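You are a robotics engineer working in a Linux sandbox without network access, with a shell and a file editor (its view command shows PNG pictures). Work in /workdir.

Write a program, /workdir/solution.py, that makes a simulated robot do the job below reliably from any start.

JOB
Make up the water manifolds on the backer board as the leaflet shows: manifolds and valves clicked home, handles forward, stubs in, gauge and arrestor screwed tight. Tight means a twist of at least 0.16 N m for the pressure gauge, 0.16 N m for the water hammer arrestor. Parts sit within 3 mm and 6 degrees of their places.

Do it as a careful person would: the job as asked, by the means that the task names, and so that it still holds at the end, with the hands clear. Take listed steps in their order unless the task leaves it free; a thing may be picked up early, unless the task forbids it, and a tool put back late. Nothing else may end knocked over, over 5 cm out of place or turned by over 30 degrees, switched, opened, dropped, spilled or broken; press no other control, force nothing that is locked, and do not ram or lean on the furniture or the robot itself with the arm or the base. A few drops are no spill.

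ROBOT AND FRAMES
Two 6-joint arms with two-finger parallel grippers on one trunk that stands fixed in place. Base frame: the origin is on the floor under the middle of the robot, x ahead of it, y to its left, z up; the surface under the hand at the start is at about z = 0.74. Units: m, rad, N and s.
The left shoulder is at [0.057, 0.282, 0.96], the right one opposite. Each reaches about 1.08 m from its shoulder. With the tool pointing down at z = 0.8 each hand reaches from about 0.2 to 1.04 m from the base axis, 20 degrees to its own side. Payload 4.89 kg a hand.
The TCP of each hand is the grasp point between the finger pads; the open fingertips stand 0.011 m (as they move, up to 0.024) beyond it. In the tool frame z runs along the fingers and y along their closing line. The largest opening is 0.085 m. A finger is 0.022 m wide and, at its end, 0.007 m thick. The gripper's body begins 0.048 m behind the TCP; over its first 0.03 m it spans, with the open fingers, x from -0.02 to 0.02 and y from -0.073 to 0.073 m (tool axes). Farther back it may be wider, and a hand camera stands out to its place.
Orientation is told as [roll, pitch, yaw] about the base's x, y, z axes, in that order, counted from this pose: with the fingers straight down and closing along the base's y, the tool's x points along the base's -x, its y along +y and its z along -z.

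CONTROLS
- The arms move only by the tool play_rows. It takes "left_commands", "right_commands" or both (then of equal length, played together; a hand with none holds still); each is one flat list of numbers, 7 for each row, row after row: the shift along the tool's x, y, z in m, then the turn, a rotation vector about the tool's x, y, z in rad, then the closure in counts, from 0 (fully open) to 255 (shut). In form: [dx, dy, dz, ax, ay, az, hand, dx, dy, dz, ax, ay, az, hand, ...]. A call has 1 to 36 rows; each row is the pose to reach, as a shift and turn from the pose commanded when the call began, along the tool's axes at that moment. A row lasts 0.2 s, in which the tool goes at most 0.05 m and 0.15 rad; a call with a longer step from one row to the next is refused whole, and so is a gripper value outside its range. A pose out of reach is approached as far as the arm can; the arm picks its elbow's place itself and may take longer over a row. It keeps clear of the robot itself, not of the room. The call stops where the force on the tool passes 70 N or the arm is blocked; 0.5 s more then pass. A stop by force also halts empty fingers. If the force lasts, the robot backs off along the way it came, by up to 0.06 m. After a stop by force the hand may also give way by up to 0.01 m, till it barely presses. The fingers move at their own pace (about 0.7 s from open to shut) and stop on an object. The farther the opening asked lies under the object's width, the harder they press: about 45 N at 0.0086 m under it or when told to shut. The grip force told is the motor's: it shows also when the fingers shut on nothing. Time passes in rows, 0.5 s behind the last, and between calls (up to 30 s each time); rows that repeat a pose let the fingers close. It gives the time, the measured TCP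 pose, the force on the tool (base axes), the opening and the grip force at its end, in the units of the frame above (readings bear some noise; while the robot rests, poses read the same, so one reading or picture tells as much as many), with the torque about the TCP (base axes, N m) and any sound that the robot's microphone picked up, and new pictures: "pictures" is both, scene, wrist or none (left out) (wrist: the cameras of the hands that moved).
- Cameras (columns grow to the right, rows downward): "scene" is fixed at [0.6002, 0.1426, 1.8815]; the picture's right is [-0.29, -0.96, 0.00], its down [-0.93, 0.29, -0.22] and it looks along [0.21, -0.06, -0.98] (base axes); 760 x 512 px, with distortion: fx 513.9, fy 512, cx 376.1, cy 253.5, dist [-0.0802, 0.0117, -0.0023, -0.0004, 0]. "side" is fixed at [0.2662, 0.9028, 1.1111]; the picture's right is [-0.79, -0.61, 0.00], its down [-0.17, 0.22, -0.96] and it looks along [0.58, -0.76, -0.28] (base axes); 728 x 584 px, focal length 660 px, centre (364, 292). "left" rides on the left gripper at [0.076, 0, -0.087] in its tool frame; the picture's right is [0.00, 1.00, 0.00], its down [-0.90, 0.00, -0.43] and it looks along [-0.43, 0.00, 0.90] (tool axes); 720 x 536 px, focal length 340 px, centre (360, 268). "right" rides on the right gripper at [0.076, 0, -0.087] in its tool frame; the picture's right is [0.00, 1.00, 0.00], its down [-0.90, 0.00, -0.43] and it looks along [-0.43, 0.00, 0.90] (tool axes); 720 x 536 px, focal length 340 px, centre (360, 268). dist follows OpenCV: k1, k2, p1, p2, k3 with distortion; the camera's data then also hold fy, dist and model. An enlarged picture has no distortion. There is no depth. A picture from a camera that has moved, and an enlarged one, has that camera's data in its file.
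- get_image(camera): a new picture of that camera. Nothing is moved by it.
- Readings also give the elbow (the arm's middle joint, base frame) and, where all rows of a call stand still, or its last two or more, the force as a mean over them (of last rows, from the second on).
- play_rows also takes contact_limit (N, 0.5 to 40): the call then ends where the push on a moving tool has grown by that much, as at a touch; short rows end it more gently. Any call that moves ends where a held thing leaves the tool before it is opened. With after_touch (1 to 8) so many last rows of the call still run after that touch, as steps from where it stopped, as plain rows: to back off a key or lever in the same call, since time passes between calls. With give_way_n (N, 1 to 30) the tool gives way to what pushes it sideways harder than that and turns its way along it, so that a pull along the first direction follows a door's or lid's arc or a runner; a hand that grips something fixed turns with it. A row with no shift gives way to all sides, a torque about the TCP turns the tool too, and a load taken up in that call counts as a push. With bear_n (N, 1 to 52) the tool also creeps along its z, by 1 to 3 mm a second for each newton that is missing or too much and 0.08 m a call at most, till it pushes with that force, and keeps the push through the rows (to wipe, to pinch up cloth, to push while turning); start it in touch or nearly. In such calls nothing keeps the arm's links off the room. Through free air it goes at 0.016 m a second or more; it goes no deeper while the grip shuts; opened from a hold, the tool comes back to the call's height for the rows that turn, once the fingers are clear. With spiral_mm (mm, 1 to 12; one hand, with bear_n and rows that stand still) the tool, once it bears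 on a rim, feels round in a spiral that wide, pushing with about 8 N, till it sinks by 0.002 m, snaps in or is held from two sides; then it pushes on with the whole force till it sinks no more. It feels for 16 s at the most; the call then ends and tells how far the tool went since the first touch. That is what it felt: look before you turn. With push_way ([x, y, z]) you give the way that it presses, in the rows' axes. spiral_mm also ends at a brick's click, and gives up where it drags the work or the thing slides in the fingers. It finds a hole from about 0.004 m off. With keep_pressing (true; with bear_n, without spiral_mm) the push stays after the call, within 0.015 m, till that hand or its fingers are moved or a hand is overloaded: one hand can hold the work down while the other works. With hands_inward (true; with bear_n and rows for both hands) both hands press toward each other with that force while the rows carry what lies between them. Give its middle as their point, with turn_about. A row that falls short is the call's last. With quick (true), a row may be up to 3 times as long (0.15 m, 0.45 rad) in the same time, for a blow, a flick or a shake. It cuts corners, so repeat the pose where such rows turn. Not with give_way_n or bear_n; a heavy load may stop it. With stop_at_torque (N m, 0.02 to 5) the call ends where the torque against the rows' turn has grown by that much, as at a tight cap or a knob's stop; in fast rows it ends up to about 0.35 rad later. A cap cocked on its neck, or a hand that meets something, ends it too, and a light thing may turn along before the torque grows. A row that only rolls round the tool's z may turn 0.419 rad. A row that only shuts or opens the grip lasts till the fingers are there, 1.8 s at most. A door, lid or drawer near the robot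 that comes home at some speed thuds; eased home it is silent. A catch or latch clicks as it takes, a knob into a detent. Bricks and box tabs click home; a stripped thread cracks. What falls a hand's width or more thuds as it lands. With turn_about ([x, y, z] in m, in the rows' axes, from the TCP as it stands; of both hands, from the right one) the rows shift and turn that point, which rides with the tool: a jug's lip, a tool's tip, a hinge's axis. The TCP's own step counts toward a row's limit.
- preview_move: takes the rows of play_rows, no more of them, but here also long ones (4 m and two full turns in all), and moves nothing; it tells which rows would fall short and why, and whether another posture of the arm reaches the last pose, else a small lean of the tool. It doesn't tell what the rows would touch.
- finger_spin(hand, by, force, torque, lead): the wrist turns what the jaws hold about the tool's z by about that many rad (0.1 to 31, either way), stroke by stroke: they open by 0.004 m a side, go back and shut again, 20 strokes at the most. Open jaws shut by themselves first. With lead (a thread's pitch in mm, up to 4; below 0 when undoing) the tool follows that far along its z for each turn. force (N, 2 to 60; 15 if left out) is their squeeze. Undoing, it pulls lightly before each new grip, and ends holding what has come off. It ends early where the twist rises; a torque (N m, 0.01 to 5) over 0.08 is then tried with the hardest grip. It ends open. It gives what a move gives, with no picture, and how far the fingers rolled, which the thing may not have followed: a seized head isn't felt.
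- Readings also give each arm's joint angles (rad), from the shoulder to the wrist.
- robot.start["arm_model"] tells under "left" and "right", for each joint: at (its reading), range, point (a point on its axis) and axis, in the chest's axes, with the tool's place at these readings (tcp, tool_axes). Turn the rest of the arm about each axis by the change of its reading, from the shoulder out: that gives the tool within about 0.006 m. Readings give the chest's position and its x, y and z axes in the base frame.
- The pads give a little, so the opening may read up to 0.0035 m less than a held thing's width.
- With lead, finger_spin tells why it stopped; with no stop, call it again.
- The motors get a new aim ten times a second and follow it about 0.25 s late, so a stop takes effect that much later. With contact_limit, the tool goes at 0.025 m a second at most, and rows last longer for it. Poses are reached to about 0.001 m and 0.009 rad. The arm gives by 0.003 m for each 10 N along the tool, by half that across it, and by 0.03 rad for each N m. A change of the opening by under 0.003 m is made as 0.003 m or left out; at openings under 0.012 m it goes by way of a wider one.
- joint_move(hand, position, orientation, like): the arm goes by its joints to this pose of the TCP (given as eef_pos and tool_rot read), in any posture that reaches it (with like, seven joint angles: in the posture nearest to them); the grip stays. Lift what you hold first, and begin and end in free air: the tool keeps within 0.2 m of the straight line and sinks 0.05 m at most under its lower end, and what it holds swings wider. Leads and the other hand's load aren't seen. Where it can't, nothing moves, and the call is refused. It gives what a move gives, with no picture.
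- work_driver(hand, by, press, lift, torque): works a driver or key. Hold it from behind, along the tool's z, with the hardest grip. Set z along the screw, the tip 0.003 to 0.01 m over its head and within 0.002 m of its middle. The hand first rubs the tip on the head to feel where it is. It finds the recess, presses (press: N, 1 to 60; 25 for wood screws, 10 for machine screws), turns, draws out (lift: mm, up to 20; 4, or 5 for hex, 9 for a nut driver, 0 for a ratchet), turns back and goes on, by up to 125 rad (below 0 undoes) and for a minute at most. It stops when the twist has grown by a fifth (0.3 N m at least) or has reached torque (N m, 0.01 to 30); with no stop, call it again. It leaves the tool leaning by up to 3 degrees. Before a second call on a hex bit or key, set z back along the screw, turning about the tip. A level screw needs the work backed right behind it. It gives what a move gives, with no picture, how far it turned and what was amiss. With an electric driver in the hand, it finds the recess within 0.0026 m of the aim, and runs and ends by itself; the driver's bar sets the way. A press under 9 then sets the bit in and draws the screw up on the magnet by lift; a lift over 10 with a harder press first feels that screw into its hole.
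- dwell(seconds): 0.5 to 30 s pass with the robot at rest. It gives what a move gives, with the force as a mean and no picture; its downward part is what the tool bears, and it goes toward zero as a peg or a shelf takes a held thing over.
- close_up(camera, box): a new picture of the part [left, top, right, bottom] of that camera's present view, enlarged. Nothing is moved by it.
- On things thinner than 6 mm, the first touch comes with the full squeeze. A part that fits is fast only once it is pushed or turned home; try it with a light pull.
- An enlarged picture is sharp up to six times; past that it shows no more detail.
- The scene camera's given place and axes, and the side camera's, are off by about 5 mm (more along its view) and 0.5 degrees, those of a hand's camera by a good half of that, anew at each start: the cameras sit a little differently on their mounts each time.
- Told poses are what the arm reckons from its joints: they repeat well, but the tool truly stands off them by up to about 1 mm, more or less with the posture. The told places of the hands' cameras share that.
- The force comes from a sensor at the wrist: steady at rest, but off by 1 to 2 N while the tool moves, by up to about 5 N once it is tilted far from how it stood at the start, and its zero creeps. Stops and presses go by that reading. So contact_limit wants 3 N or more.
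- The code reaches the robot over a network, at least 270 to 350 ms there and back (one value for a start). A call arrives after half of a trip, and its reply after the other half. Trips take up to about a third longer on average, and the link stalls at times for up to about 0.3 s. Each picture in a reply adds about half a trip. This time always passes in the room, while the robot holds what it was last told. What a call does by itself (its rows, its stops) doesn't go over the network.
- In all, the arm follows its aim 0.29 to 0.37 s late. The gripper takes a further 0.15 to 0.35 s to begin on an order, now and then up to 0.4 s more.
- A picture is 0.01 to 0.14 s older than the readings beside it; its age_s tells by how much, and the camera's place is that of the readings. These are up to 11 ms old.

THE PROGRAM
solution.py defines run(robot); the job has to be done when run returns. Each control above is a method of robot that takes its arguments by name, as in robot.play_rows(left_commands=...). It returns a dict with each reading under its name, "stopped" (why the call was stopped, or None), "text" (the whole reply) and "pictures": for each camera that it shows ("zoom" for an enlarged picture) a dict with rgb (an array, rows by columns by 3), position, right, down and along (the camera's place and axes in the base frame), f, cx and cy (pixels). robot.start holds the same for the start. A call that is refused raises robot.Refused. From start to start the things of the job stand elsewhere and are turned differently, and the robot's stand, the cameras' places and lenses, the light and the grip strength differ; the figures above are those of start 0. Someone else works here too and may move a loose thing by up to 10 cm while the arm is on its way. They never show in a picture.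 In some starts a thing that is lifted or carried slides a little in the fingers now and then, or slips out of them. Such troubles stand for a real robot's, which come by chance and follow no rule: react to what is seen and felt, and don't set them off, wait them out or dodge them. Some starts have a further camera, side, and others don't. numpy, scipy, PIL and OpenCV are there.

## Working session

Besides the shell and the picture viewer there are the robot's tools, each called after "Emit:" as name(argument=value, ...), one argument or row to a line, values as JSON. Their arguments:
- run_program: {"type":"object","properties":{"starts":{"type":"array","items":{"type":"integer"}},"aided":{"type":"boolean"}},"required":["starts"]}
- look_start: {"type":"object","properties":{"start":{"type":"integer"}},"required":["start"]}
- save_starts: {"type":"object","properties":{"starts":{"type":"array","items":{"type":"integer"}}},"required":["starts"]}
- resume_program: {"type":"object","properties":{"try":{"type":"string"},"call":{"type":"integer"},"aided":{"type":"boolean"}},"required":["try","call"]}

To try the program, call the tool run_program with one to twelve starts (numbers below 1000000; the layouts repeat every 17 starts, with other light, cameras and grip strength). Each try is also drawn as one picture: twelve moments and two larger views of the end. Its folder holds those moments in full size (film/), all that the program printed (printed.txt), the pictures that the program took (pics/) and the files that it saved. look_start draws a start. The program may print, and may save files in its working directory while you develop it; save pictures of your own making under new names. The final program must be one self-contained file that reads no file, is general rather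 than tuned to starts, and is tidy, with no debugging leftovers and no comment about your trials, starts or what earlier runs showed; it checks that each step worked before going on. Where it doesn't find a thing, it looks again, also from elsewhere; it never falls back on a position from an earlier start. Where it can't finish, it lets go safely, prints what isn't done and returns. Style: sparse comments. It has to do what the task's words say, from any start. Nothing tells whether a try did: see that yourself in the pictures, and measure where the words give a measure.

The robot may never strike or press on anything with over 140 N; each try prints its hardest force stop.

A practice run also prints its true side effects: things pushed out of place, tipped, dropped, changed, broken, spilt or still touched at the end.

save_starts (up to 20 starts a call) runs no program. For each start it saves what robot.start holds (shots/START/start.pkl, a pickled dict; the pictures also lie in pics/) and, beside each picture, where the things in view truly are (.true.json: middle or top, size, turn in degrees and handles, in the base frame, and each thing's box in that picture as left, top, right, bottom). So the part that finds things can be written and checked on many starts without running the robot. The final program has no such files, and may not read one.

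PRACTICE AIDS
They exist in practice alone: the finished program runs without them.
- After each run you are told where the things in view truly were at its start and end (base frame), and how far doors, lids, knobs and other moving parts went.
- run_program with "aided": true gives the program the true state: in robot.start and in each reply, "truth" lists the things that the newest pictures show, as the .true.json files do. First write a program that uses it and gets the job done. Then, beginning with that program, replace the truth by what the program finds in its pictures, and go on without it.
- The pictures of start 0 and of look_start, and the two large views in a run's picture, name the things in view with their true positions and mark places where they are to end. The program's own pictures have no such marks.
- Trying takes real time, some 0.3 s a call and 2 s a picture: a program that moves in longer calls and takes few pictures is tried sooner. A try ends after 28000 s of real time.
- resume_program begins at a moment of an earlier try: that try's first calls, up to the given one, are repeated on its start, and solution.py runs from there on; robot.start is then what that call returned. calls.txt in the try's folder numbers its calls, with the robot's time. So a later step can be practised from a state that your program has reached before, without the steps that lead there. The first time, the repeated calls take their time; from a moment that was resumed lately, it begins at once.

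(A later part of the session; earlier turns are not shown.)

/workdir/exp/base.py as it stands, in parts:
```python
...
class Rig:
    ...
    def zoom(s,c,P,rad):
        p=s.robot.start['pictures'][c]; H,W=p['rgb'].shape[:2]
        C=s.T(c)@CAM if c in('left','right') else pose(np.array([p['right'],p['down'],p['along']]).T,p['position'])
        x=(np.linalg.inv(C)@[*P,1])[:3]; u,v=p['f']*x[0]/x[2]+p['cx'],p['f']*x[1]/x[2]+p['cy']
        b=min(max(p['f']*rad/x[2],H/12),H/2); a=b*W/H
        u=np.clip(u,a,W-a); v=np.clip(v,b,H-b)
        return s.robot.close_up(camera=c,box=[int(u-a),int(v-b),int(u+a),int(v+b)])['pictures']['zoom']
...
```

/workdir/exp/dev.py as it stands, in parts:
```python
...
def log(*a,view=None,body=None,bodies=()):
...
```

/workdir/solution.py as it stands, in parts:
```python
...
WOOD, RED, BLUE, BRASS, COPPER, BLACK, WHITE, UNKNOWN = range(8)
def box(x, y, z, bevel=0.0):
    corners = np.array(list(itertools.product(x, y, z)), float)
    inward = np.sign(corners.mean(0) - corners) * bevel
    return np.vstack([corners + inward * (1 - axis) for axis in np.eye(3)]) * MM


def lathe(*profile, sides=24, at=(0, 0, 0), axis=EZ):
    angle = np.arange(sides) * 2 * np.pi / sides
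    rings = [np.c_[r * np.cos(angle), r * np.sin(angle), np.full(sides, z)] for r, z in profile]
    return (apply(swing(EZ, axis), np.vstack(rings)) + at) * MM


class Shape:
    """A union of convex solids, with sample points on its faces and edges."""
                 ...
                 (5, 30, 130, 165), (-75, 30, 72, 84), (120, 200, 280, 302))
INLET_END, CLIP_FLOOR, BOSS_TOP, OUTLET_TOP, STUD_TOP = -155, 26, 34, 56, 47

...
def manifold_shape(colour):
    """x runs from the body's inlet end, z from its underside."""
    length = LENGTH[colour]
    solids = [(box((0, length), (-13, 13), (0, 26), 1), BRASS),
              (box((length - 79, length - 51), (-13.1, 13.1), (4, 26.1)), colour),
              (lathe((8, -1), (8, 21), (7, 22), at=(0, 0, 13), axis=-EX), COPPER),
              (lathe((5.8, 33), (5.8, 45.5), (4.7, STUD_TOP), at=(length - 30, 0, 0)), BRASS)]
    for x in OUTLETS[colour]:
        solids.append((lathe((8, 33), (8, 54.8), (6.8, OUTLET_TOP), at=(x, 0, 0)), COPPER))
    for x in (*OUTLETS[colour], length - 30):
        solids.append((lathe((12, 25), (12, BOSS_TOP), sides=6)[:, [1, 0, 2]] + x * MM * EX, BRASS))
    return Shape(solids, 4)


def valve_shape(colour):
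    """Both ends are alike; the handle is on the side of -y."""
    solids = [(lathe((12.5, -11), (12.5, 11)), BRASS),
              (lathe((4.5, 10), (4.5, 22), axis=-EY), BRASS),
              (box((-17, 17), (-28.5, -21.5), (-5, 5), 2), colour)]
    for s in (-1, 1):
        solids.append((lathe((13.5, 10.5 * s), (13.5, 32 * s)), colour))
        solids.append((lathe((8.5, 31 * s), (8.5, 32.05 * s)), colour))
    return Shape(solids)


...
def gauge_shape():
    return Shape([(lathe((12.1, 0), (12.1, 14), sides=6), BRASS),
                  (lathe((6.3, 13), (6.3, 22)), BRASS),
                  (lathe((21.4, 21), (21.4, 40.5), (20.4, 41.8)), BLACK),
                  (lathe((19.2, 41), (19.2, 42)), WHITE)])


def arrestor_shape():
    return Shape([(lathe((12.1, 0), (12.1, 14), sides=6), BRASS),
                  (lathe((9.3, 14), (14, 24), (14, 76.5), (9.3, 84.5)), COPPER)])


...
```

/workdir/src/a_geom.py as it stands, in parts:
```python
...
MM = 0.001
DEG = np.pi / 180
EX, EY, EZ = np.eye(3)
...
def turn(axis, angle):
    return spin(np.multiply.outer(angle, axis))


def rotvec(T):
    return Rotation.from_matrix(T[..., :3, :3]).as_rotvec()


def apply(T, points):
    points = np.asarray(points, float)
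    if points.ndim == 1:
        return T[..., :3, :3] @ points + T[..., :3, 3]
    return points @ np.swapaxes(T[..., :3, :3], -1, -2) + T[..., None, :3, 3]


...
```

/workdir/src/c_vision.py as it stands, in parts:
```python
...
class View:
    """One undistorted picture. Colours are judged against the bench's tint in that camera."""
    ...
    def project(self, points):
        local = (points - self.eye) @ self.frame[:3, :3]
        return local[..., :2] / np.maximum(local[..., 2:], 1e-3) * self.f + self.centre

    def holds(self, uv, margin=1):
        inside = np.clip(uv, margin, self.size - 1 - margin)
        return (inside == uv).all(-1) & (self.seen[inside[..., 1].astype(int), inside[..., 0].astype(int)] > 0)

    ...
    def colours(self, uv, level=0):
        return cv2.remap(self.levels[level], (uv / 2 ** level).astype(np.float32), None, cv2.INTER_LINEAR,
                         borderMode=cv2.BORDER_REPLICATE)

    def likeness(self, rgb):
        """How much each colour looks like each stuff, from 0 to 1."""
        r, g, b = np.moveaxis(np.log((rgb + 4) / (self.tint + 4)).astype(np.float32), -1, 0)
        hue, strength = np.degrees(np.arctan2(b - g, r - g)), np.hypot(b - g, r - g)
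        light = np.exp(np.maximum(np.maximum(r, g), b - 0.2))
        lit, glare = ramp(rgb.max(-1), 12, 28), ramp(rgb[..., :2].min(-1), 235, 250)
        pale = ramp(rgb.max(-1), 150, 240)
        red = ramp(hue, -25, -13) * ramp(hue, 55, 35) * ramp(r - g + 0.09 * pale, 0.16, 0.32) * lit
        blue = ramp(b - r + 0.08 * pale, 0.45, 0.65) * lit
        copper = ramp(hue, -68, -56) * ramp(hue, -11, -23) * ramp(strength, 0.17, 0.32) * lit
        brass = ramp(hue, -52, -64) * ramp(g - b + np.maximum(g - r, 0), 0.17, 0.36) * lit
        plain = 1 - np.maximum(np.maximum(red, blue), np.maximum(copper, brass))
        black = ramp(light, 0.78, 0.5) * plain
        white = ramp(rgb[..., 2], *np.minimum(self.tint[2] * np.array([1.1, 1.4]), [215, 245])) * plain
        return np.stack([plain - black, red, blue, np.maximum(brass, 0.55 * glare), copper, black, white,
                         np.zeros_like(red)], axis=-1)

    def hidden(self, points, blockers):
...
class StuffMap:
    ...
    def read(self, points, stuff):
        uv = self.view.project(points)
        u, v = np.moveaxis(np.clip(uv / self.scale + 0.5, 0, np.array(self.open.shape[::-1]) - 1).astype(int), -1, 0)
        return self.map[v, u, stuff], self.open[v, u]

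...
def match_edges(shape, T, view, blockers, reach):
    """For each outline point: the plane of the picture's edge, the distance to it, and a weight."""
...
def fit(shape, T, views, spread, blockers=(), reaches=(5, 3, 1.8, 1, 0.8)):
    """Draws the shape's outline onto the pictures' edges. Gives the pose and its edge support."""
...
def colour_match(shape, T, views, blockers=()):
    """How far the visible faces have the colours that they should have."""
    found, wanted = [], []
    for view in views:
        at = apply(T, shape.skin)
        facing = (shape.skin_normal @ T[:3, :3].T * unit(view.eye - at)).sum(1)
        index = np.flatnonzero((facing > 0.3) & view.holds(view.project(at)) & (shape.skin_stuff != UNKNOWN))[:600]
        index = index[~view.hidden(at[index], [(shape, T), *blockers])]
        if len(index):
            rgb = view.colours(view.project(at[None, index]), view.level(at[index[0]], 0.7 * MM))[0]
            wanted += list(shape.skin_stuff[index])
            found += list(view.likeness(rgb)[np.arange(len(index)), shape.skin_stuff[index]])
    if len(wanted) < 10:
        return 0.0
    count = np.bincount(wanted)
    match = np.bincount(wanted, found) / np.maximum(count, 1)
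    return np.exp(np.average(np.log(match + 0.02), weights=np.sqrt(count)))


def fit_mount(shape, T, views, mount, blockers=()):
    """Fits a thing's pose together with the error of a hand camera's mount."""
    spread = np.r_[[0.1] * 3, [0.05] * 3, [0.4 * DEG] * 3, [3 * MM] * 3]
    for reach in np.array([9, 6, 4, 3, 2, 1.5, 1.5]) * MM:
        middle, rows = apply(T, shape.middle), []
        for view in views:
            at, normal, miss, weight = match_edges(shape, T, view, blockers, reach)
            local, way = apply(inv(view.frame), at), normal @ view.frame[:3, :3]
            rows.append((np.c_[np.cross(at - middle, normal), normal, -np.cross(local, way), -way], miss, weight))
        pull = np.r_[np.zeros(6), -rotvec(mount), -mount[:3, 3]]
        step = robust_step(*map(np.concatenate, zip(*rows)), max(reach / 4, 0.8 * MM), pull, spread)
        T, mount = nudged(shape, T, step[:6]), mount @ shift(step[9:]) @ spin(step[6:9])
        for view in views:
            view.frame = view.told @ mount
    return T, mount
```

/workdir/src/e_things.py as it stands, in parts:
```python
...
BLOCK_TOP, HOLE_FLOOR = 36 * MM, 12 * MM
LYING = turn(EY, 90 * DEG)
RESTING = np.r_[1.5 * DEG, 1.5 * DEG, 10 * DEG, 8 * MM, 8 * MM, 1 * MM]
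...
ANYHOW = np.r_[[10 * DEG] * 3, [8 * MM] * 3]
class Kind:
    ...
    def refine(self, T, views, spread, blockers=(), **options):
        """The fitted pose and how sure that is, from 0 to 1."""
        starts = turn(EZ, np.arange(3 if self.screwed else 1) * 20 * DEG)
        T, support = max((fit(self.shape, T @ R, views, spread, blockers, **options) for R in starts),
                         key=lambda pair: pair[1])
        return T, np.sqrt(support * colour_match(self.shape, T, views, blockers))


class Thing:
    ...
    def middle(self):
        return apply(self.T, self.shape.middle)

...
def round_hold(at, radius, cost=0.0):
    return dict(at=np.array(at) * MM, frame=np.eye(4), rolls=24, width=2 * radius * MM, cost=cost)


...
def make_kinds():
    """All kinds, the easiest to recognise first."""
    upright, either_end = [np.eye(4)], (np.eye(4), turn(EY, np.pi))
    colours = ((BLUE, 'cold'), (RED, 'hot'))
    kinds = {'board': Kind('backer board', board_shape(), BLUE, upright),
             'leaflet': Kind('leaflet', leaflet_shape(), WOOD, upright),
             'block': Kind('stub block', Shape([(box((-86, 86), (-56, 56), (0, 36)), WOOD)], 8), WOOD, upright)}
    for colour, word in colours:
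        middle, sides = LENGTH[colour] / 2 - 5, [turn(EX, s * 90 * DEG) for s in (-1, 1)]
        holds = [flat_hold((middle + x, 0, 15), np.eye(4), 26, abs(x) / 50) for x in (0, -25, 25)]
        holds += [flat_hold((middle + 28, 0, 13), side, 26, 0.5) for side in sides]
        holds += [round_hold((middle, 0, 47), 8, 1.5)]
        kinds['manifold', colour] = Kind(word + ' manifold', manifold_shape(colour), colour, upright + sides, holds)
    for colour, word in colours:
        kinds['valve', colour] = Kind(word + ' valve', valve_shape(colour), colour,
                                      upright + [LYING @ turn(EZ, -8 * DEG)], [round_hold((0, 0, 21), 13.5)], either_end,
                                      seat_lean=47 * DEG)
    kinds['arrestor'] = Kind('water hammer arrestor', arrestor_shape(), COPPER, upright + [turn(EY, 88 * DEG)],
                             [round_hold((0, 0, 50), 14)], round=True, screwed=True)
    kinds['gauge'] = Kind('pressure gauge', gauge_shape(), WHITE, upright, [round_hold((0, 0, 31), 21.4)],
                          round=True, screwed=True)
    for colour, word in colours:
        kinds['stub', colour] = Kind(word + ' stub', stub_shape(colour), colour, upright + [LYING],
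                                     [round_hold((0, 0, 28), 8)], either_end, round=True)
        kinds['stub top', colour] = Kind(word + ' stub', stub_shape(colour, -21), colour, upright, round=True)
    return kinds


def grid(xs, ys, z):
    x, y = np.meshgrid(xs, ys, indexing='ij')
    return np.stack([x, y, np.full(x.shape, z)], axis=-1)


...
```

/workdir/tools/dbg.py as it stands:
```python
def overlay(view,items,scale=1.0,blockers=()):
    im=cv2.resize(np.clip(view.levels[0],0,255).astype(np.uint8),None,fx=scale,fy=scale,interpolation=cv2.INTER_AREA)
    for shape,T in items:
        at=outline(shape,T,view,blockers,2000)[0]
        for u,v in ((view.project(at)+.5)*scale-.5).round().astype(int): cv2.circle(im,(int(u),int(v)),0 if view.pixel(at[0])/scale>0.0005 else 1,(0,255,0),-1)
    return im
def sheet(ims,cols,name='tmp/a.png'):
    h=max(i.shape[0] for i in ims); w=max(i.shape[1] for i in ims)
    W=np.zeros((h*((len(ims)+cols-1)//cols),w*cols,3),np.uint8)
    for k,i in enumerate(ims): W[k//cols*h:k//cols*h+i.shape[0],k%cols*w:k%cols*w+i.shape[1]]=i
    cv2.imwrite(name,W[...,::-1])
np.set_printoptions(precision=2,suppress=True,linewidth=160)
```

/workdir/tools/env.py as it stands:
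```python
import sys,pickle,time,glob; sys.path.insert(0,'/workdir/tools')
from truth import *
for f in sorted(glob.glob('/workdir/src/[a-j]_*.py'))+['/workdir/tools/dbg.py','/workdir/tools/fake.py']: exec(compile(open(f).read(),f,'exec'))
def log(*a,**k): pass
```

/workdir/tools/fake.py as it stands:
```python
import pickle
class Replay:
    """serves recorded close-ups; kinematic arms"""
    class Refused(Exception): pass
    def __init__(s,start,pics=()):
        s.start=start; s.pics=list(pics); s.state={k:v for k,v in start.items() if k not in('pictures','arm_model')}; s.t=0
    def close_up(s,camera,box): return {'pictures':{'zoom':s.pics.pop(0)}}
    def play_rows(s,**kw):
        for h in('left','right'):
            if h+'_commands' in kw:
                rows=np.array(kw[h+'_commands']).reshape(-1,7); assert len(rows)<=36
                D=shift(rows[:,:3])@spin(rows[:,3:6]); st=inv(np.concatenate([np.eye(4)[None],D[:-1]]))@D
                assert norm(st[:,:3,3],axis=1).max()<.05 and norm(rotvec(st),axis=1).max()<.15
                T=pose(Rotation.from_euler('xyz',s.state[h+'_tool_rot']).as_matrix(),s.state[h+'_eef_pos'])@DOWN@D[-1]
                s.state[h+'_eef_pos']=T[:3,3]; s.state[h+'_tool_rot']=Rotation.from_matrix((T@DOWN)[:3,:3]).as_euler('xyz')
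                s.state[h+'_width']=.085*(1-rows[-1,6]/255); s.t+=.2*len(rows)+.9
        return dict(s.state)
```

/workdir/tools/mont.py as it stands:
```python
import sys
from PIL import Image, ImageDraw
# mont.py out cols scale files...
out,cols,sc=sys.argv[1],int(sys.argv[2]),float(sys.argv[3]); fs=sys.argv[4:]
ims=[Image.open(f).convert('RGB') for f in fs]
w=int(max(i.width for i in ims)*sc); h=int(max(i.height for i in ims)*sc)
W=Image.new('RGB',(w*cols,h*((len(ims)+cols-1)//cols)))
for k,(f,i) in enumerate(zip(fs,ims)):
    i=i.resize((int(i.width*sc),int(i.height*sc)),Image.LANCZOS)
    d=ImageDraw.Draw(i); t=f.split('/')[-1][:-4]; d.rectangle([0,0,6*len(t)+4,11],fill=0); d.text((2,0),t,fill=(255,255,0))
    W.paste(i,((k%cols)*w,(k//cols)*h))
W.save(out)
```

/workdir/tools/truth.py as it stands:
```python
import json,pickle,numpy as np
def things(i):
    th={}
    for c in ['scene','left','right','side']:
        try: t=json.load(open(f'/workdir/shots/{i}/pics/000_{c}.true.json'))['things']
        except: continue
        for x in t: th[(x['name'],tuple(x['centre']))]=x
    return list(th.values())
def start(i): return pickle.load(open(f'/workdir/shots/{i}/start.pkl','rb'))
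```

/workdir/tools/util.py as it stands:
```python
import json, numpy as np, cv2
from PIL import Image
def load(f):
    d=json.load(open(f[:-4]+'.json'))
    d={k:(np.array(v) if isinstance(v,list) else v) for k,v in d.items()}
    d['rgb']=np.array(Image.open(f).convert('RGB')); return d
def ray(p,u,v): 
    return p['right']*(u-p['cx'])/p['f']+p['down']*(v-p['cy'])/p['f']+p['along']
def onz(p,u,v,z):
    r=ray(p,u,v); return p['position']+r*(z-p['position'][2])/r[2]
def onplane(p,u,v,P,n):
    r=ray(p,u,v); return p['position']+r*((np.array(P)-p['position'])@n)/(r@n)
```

View /workdir/tmp/a.png

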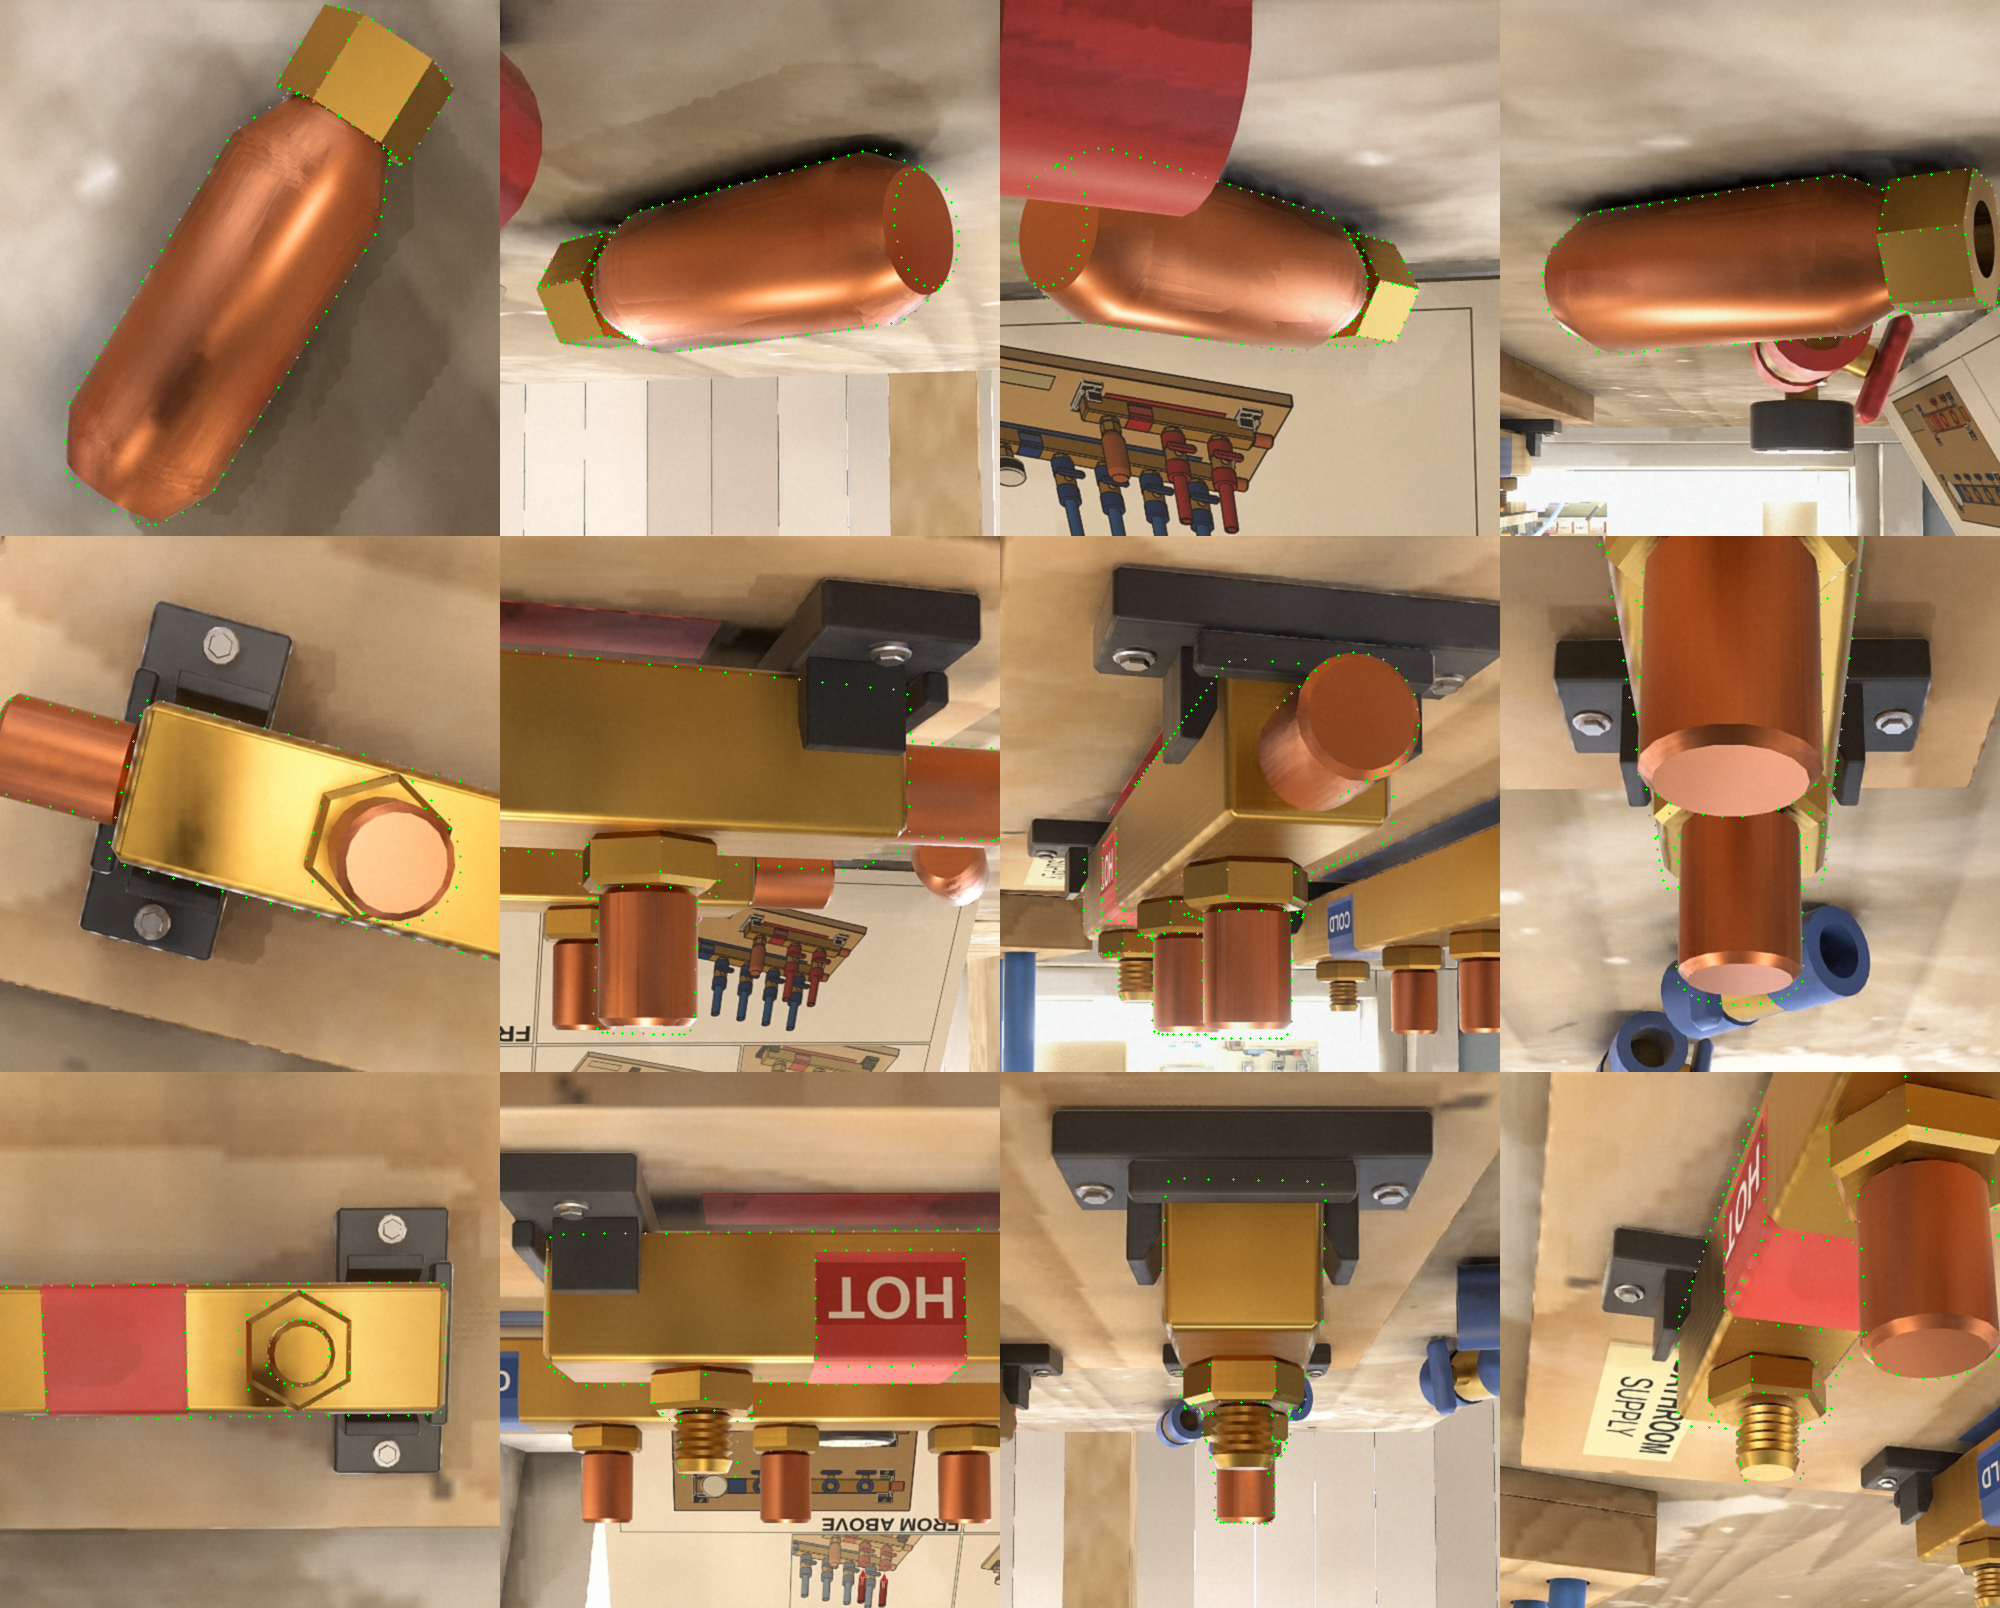

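```bash
cd /workdir; cat > tmp/t6.py <<'E'
exec(open('tools/env.py').read())
D=pickle.load(open('tmp/dims.pkl','rb')); K=make_kinds()
def man(p):
    length=200
    s=[(box((0,length),(-13,13),(0,26),p['bev']),BRASS),(box((length-p['b0'],length-p['b1']),(-13.1,13.1),(4,26.1)),RED),
       (lathe((8,-1),(8,22-p['ch']),(8-p['ch'],22),at=(0,0,13),axis=-EX),COPPER),
       (lathe((p['sr'],30),(p['sr'],p['st']-1.5),(p['sr']-1,p['st']),at=(length-30,0,0)),BRASS)]
    for x in (40,95): s.append((lathe((8,30),(8,56-p['ch']),(8-p['ch'],56),at=(x,0,0)),COPPER))
    for x in (40,95,170): s.append((lathe((p['br'],25),(p['br'],p['bt']-1),(p['br']-1,p['bt']),sides=6)[:,[1,0,2]]+x*MM*EX,BRASS))
    return Shape(s,2.5)
def arr(p): return Shape([(lathe((p['hr'],0),(p['hr'],p['hh']),sides=6),BRASS),(lathe((p['r0'],p['hh']),(14,p['z1']),(14,p['z2']),(p['r1'],p['top'])),COPPER)],2)
def gau(p): return Shape([(lathe((p['hr'],0),(p['hr'],p['hh']),sides=6),BRASS),(lathe((p['nr'],13),(p['nr'],23)),BRASS),(lathe((p['R']-p['c'],p['z0']),(p['R'],p['z0']+p['c']),(p['R'],p['z1']-p['c']),(p['R']-p['c'],p['z1'])),BLACK),(lathe((p['fr'],40),(p['fr'],42)),WHITE)],2)
def val(p):
    s=[(lathe((p['r'],-12),(p['r'],12)),BRASS),(lathe((p['sr'],10),(p['sr'],23),axis=-EY),BRASS),(box((-17,17),(-28.5,-p['h0']),(-p['hz'],p['hz']),p['hb']),RED)]
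    for k in (-1,1): s+=[(lathe((p['R'],p['z']*k),(p['R'],32*k)),RED),(lathe((p['bore'],31*k),(p['bore'],32.05*k)),RED)]
    return Shape(s,2)
J=dict(hot=(man,dict(bev=1,b0=79,b1=51,ch=1.2,sr=5.6,st=46,br=11.7,bt=33),K['manifold',RED]),
 arr=(arr,dict(hr=12.1,hh=14,r0=9.3,z1=24,z2=76,r1=9.3,top=84),K['arrestor']),
 gauge=(gau,dict(hr=12.1,hh=14,nr=6.3,R=21.4,c=1,z0=21,z1=41.8,fr=19.2),K['gauge']),
 valve=(val,dict(r=12.5,sr=4.5,h0=21.5,hz=5,hb=2,R=13.5,z=10.5,bore=8.5),K['valve',RED]))
for name in sys.argv[1:]:
    f,p,k=J[name]; ds=[d for d in D if d['name'].startswith(name)]
    vs=[View(d['pic'],d['tint'],d['mount']) for d in ds]
    bl=[(K['board'].shape,ds[0]['board'])] if name=='hot' else []
    T=k.refine(ds[0]['T'],vs,RESTING if name=='hot' else ANYHOW,bl)[0]; sh=f(p)
    sp=np.r_[[1.5*DEG]*3,[3*MM]*3]
    Ts=[fit(sh,T,[v],sp,bl,(3,2,1.5,1,.8,.6)) for v in vs]; print([round(s,2) for _,s in Ts])
    keep=[i for i,(_,s) in enumerate(Ts) if s>.55]; vs=[vs[i] for i in keep]; Ts=[Ts[i][0] for i in keep]
    def score(p):
        sh=f(p); tot=[]
        for v,T in zip(vs,Ts):
            T=fit(sh,T,[v],sp,bl,(1,.8))[0]; at,n,miss,w=match_edges(sh,T,v,bl,1*MM)
            tot.append(np.mean(np.sqrt(w)*np.exp(-(miss/.25e-3)**2/2)))
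        return np.mean(tot)
    for rnd,st in enumerate((.5,.3,.2)):
        for key in p:
            xs=np.array([-2,-1,0,1,2])*st; ys=[score({**p,key:max(p[key]+x,.05)}) for x in xs]
            c=np.polyfit(xs,ys,2); p[key]=max(.05,p[key]+(np.clip(-c[1]/2/c[0],xs[0],xs[-1]) if c[0]<0 else xs[np.argmax(ys)]/2))
        sh=f(p); Ts=[fit(sh,T,[v],sp,bl,(1.5,1,.8))[0] for T,v in zip(Ts,vs)]
        print(name,{a:round(float(x),1) for a,x in p.items()},round(score(p),3),flush=True)
    sheet([overlay(v,[(sh,T)],1.0,bl)[:,110:610] for v,T in list(zip(vs,Ts))[:4]],4,f'tmp/d_{name}.png')
E
(OMP_NUM_THREADS=1 timeout 560 python tmp/t6.py hot > tmp/o1 2>&1 &  OMP_NUM_THREADS=1 timeout 560 python tmp/t6.py arr gauge valve > tmp/o2 2>&1; wait); cat tmp/o1 tmp/o2
```

```text
[np.float64(0.66), np.float64(0.74), np.float64(0.75), np.float64(0.87), np.float64(0.55), np.float64(0.65), np.float64(0.78), np.float64(0.78), np.float64(0.7), np.float64(0.59)]
hot {'bev': 1.8, 'b0': 79.5, 'b1': 51.0, 'ch': 1.7, 'sr': 5.6, 'st': 45.8, 'br': 11.5, 'bt': 33.5} 0.408
hot {'bev': 1.8, 'b0': 79.7, 'b1': 51.4, 'ch': 1.6, 'sr': 5.6, 'st': 46.4, 'br': 11.6, 'bt': 34.1} 0.428
hot {'bev': 1.9, 'b0': 80.1, 'b1': 51.5, 'ch': 1.4, 'sr': 5.8, 'st': 46.3, 'br': 11.6, 'bt': 34.1} 0.442
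[np.float64(0.88), np.float64(0.88), np.float64(0.78), np.float64(0.89), np.float64(0.89)]
arr {'hr': 12.0, 'hh': 14.2, 'r0': 9.7, 'z1': 24.4, 'z2': 75.0, 'r1': 9.6, 'top': 83.6} 0.441
arr {'hr': 12.0, 'hh': 14.1, 'r0': 10.0, 'z1': 24.4, 'z2': 75.4, 'r1': 9.8, 'top': 83.4} 0.455
arr {'hr': 12.0, 'hh': 14.1, 'r0': 10.2, 'z1': 24.6, 'z2': 75.3, 'r1': 9.9, 'top': 83.3} 0.468
[np.float64(1.0), np.float64(0.7), np.float64(0.74), np.float64(0.97), np.float64(0.94)]
gauge {'hr': 12.4, 'hh': 13.5, 'nr': 7.3, 'R': 21.3, 'c': 1.1, 'z0': 21.2, 'z1': 41.8, 'fr': 19.3} 0.54
gauge {'hr': 12.2, 'hh': 13.5, 'nr': 6.7, 'R': 21.9, 'c': 1.7, 'z0': 21.9, 'z1': 41.8, 'fr': 19.3} 0.636
gauge {'hr': 12.2, 'hh': 13.9, 'nr': 7.0, 'R': 21.8, 'c': 1.3, 'z0': 22.0, 'z1': 41.8, 'fr': 19.3} 0.669
[np.float64(0.85), np.float64(0.78), np.float64(0.87), np.float64(0.89), np.float64(0.92)]
valve {'r': 12.2, 'sr': 4.5, 'h0': 21.3, 'hz': 6.0, 'hb': 2.5, 'R': 13.5, 'z': 10.5, 'bore': 8.3} 0.606
valve {'r': 12.4, 'sr': 5.1, 'h0': 21.3, 'hz': 5.8, 'hb': 2.8, 'R': 13.6, 'z': 10.6, 'bore': 8.3} 0.649
valve {'r': 12.5, 'sr': 5.0, 'h0': 21.0, 'hz': 5.7, 'hb': 3.2, 'R': 13.5, 'z': 11.0, 'bore': 8.3} 0.677
```

```bash
cd /workdir; python tools/mont.py tmp/a.png 1 0.8 tmp/d_gauge.png tmp/d_valve.png
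```

```text
(no output)
```

View /workdir/tmp/a.png

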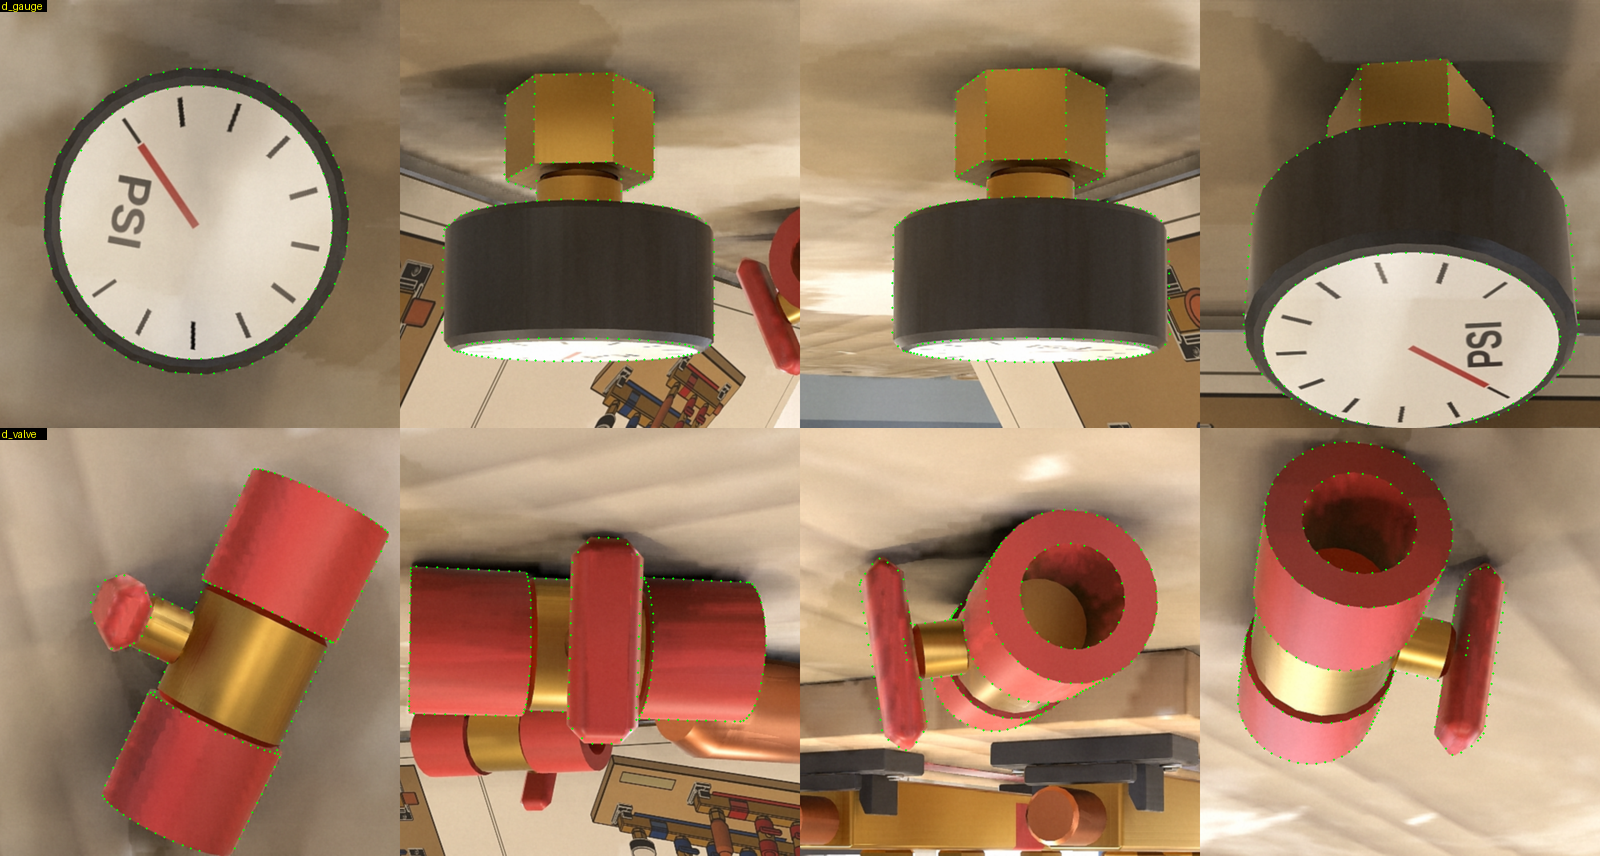

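```bash
cd /workdir; python - <<'E'
p='src/b_shapes.py'; s=open(p).read()
def R(a,b):
    global s
    assert a in s,a; s=s.replace(a,b)
R("-155, 26, 34, 56, 47","-155, 26, 34, 56, 46.3")
R("(0, 26), 1), BRASS)","(0, 26), 1.6), BRASS)")
R("box((length - 79, length - 51), (-13.1, 13.1), (4, 26.1))","box((length - 80, length - 51), (-13.1, 13.1), (4, 26.1))")
R("lathe((8, -1), (8, 21), (7, 22)","lathe((8, -1), (8, 20.6), (6.6, 22)")
R("(5.8, 33), (5.8, 45.5), (4.7, STUD_TOP)","(5.7, 33), (5.7, 44.8), (4.7, STUD_TOP)")
R("(8, 33), (8, 54.8), (6.8, OUTLET_TOP)","(8, 33), (8, 54.6), (6.6, OUTLET_TOP)")
R("        solids.append((lathe((12, 25), (12, BOSS_TOP), sides=6)[:, [1, 0, 2]] + x * MM * EX, BRASS))","        boss = lathe((11.6, 25), (11.6, BOSS_TOP - 1), (10.6, BOSS_TOP), sides=6)\n        solids.append((boss[:, [1, 0, 2]] + x * MM * EX, BRASS))")
R("lathe((12.5, -11), (12.5, 11))","lathe((12.5, -11.5), (12.5, 11.5))")
R("(4.5, 10), (4.5, 22)","(5, 10), (5, 22)")
R("box((-17, 17), (-28.5, -21.5), (-5, 5), 2)","box((-17, 17), (-28.5, -21), (-5.7, 5.7), 3)")
R("(13.5, 10.5 * s)","(13.5, 11 * s)"); R("lathe((8.5, 31 * s), (8.5, 32.05 * s))","lathe((8.3, 31 * s), (8.3, 32.05 * s))")
R("(6.3, 13), (6.3, 22)","(7, 13), (7, 23)"); R("lathe((21.4, 21), (21.4, 40.5), (20.4, 41.8))","lathe((20.4, 22), (21.6, 23.2), (21.6, 40.6), (20.4, 41.8))")
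R("lathe((9.3, 14), (14, 24), (14, 76.5), (9.3, 84.5))","lathe((10, 14), (14, 24.5), (14, 75.4), (9.9, 83.5))")
open(p,'w').write(s)
p='src/c_vision.py'; s=open(p).read()
R("np.maximum(brass, 0.55 * glare), copper","np.maximum(brass, 0.55 * glare), copper")
R("return np.exp(np.average(np.log(match + 0.02), weights=np.sqrt(count)))","return np.exp(np.average(np.log(0.12 + 0.88 * match), weights=np.sqrt(count)))")
R('''def fit_mount(shape, T, views, mount, blockers=()):
    """Fits a thing's pose together with the error of a hand camera's mount."""
    spread = np.r_[[0.1] * 3, [0.05] * 3, [0.4 * DEG] * 3, [3 * MM] * 3]''','''def fit_mount(shape, T, views, mount, blockers=()):
    """Fits the pose of a thing that lies flat together with the error of a hand camera's mount."""
    first, spread = T, np.r_[[0.1] * 3, 0.05, 0.05, 0.1 * MM, [0.4 * DEG] * 3, [3 * MM] * 3]''')
R("pull = np.r_[np.zeros(6), -rotvec(mount), -mount[:3, 3]]","pull = np.r_[np.zeros(5), apply(first, shape.middle)[2] - middle[2], -rotvec(mount), -mount[:3, 3]]")
open(p,'w').write(s)
p='src/e_things.py'; s=open(p).read()
R("round_hold((0, 0, 31), 21.4)","round_hold((0, 0, 32), 21.5)"); R("turn(EY, 88 * DEG)","turn(EY, 90 * DEG)")
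open(p,'w').write(s)
E
./mk exp/e7.py runs/009_start5/state0110.pkl
```

```text
(no output)
```

Emit:
resume_program(
  try="009_start5",
  call=110,
)

```text
start 5: the program crashed; ended at 244 s after 3 calls; force stops 0; side effects: none; picture: runs/011_start5/film.png
truly, at the start (base frame, m): backer board middle [0.696, 0.043, 0.76], turned -90.0 degrees; pipe stub middle [0.574, -0.227, 0.797], turned 165.0 degrees; pipe stub middle [0.612, -0.294, 0.797], turned 165.0 degrees; pipe stub middle [0.546, -0.333, 0.797], turned 165.0 degrees; pipe stub middle [0.626, -0.241, 0.797], turned 165.0 degrees; pipe stub middle [0.56, -0.28, 0.797], turned 165.0 degrees; pipe stub middle [0.598, -0.347, 0.797], turned 165.0 degrees; cold manifold middle [0.831, 0.079, 0.768], turned 87.0 degrees; cold shutoff valve middle [0.682, 0.487, 0.755], turned -15.0 degrees; cold shutoff valve middle [0.646, 0.365, 0.755], turned 136.0 degrees; cold shutoff valve middle [0.547, 0.134, 0.755], turned 102.0 degrees; cold shutoff valve middle [0.544, 0.265, 0.755], turned 155.0 degrees; pressure gauge middle [0.914, 0.089, 0.761], turned -175.0 degrees; hot manifold middle [0.999, -0.341, 0.753], turned 41.0 degrees; hot shutoff valve middle [0.782, 0.325, 0.755], turned -40.0 degrees; hot shutoff valve middle [0.916, 0.222, 0.755], turned 176.0 degrees
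truly, at the end (base frame, m): backer board middle [0.695, 0.045, 0.76], turned -90.0 degrees; pipe stub middle [0.574, -0.227, 0.797], turned 165.0 degrees; pipe stub middle [0.612, -0.294, 0.797], turned 165.0 degrees; pipe stub middle [0.546, -0.333, 0.797], turned 165.0 degrees; pipe stub middle [0.626, -0.241, 0.797], turned 165.0 degrees; pipe stub middle [0.56, -0.28, 0.797], turned 165.0 degrees; pipe stub middle [0.598, -0.347, 0.797], turned 165.0 degrees; cold manifold middle [0.745, 0.056, 0.794], turned -90.0 degrees; cold shutoff valve middle [0.682, 0.487, 0.755], turned -15.0 degrees; cold shutoff valve middle [0.646, 0.365, 0.755], turned 136.0 degrees; cold shutoff valve middle [0.547, 0.134, 0.755], turned 102.0 degrees; cold shutoff valve middle [0.544, 0.265, 0.755], turned 155.0 degrees; pressure gauge middle [0.914, 0.089, 0.761], turned -175.0 degrees; hot manifold middle [0.645, 0.111, 0.794], turned -90.0 degrees; hot shutoff valve middle [0.782, 0.325, 0.755], turned -40.0 degrees; hot shutoff valve middle [0.916, 0.222, 0.755], turned 176.0 degrees
233 move water hammer arrestor left 3.406 28.86 False 
243 sight water hammer arrestor 0.4666 [1.73 1.36 0.26] 20.01 [1]
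Traceback (most recent call last):
  File "solution.py", line 1397, in run
    b.take(part,m)
    ~~~~~~^^^^^^^^
  File "solution.py", line 1277, in take
    part.T = self.sight(arm, part)
             ~~~~~~~~~~^^^^^^^^^^^
  File "solution.py", line 1261, in sight
    raise Setback(f'the {thing.name} is not where it was')
<run_path>.Setback: the water hammer arrestor is not where it was
```

```bash
cd /workdir; ls runs/011_start5/pics | tail -3; cat > tmp/t7.py <<'E'
exec(open('tools/env.py').read())
from util import load
S=pickle.load(open('runs/009_start5/state0110.pkl','rb')); K=make_kinds(); k=K['arrestor']
v=View(load(sorted(glob.glob('runs/011_start5/pics/*zoom.png'))[-1]),S['bench']['tints']['left'],S['arms'][0]['mount']); T=S['things'][5]['T']
print(v.tint)
for a in (0,20,40):
    U,s=fit(k.shape,T@turn(EZ,a*DEG),[v],RESTING); print(s,colour_match(k.shape,U,[v]))
like=v.likeness(v.levels[0])
im=(like[...,[COPPER,BRASS,RED]]*255).astype(np.uint8)
sheet([overlay(v,[(k.shape,U)]),im],2)
E
python tmp/t7.py
```

```text
137_zoom.png
140_zoom.json
140_zoom.png
[125.68 105.82  73.75]
0.672 0.3286545879627684
0.6859504132231405 0.31746003726993727
0.6370967741935484 0.3495852670677746
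```

View /workdir/tmp/a.png

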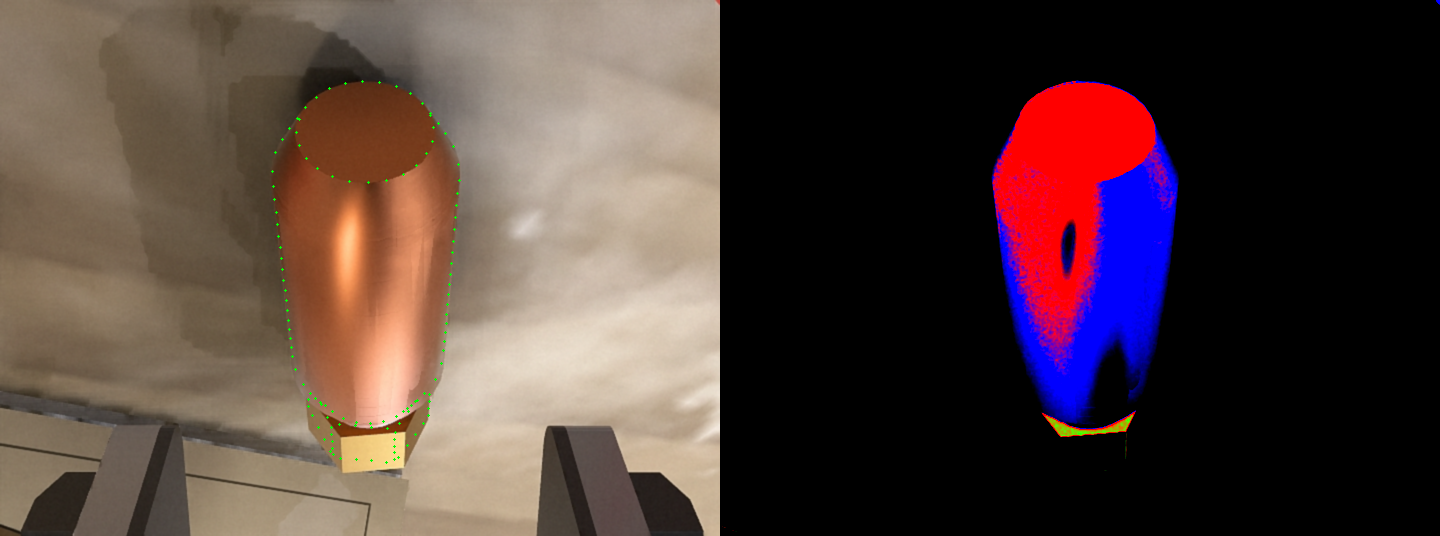

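```bash
cd /workdir; cat > tmp/t8.py <<'E'
exec(open('tools/env.py').read())
from util import load
S=pickle.load(open('runs/009_start5/state0110.pkl','rb')); K=make_kinds()
print(S['bench']['tints'])
B=[(K['board'].shape,S['things'][0]['T']),(K['leaflet'].shape,S['things'][1]['T'])]
for f in sorted(glob.glob('runs/009_start5/pics/*.png')):
    p=load(f)
    if p['position'][2]>1.5 or 'side' in f: continue
    v=View(p,None); pts=grid(np.arange(.5,1.1,.004),np.arange(-.55,.65,.004),.74).reshape(-1,3)
    uv=v.project(pts); ok=v.holds(uv)&(uv[:,1]<.6*536); pts=pts[ok]; pts=pts[~v.hidden(pts,B)]
    if len(pts)<50: continue
    c=v.colours(v.project(pts)[None])[0]; m=np.median(c,0); print(f[-12:-4],len(pts),m.round(),np.log(m[0]/m[1]).round(2),np.log(m[2]/m[1]).round(2),end=' | ')
E
python tmp/t8.py; python tools/mont.py tmp/a.png 5 0.4 $(ls runs/009_start5/pics/*zoom.png | sed -n '10,19p')
```

```text
{'left': array([125.68, 105.82,  73.75], dtype=float32), 'right': array([159.93, 142.33, 117.97], dtype=float32)}
000_left 10437 [180. 160. 136.] 0.12 -0.16 | 00_right 7216 [157. 137. 112.] 0.14 -0.2 | 015_zoom 1977 [165. 142. 112.] 0.15 -0.24 | 017_zoom 4167 [145. 121.  97.] 0.19 -0.22 | 020_zoom 3381 [163. 141. 111.] 0.14 -0.23 | 022_zoom 2049 [158. 136. 106.] 0.15 -0.25 | 025_zoom 2985 [164. 139. 104.] 0.17 -0.28 | 029_zoom 1919 [154. 135. 112.] 0.13 -0.19 | 032_zoom 4986 [136. 118.  96.] 0.14 -0.21 | 034_zoom 3374 [135. 118.  98.] 0.13 -0.18 | 037_zoom 2169 [152. 133. 110.] 0.13 -0.19 | 039_zoom 2815 [165. 142. 113.] 0.15 -0.23 | 043_zoom 1623 [133. 110.  81.] 0.19 -0.3 | 053_zoom 1897 [157. 135. 108.] 0.15 -0.22 | 055_zoom 1635 [145. 124.  99.] 0.15 -0.23 | 070_zoom 2236 [151. 130. 103.] 0.15 -0.23 | 074_zoom 1472 [120. 100.  73.] 0.18 -0.31 | 083_zoom 1762 [139. 118.  96.]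 0.17 -0.2 | 090_zoom 1508 [147. 125. 100.] 0.16 -0.23 | 093_zoom 2222 [156. 135. 111.] 0.14 -0.19 | 101_zoom 5973 [85. 60. 30.] 0.35 -0.68 | 108_zoom 5907 [99. 79. 62.] 0.23 -0.24 | 111_zoom 2314 [146. 125. 101.] 0.15 -0.22 | 119_zoom 1455 [144. 126. 108.] 0.13 -0.16 | 121_zoom 1212 [149. 131. 112.] 0.13 -0.15 | 135_zoom 951 [148. 130. 115.] 0.13 -0.13 | 138_zoom 623 [131. 109.  88.] 0.19 -0.21 | 
```

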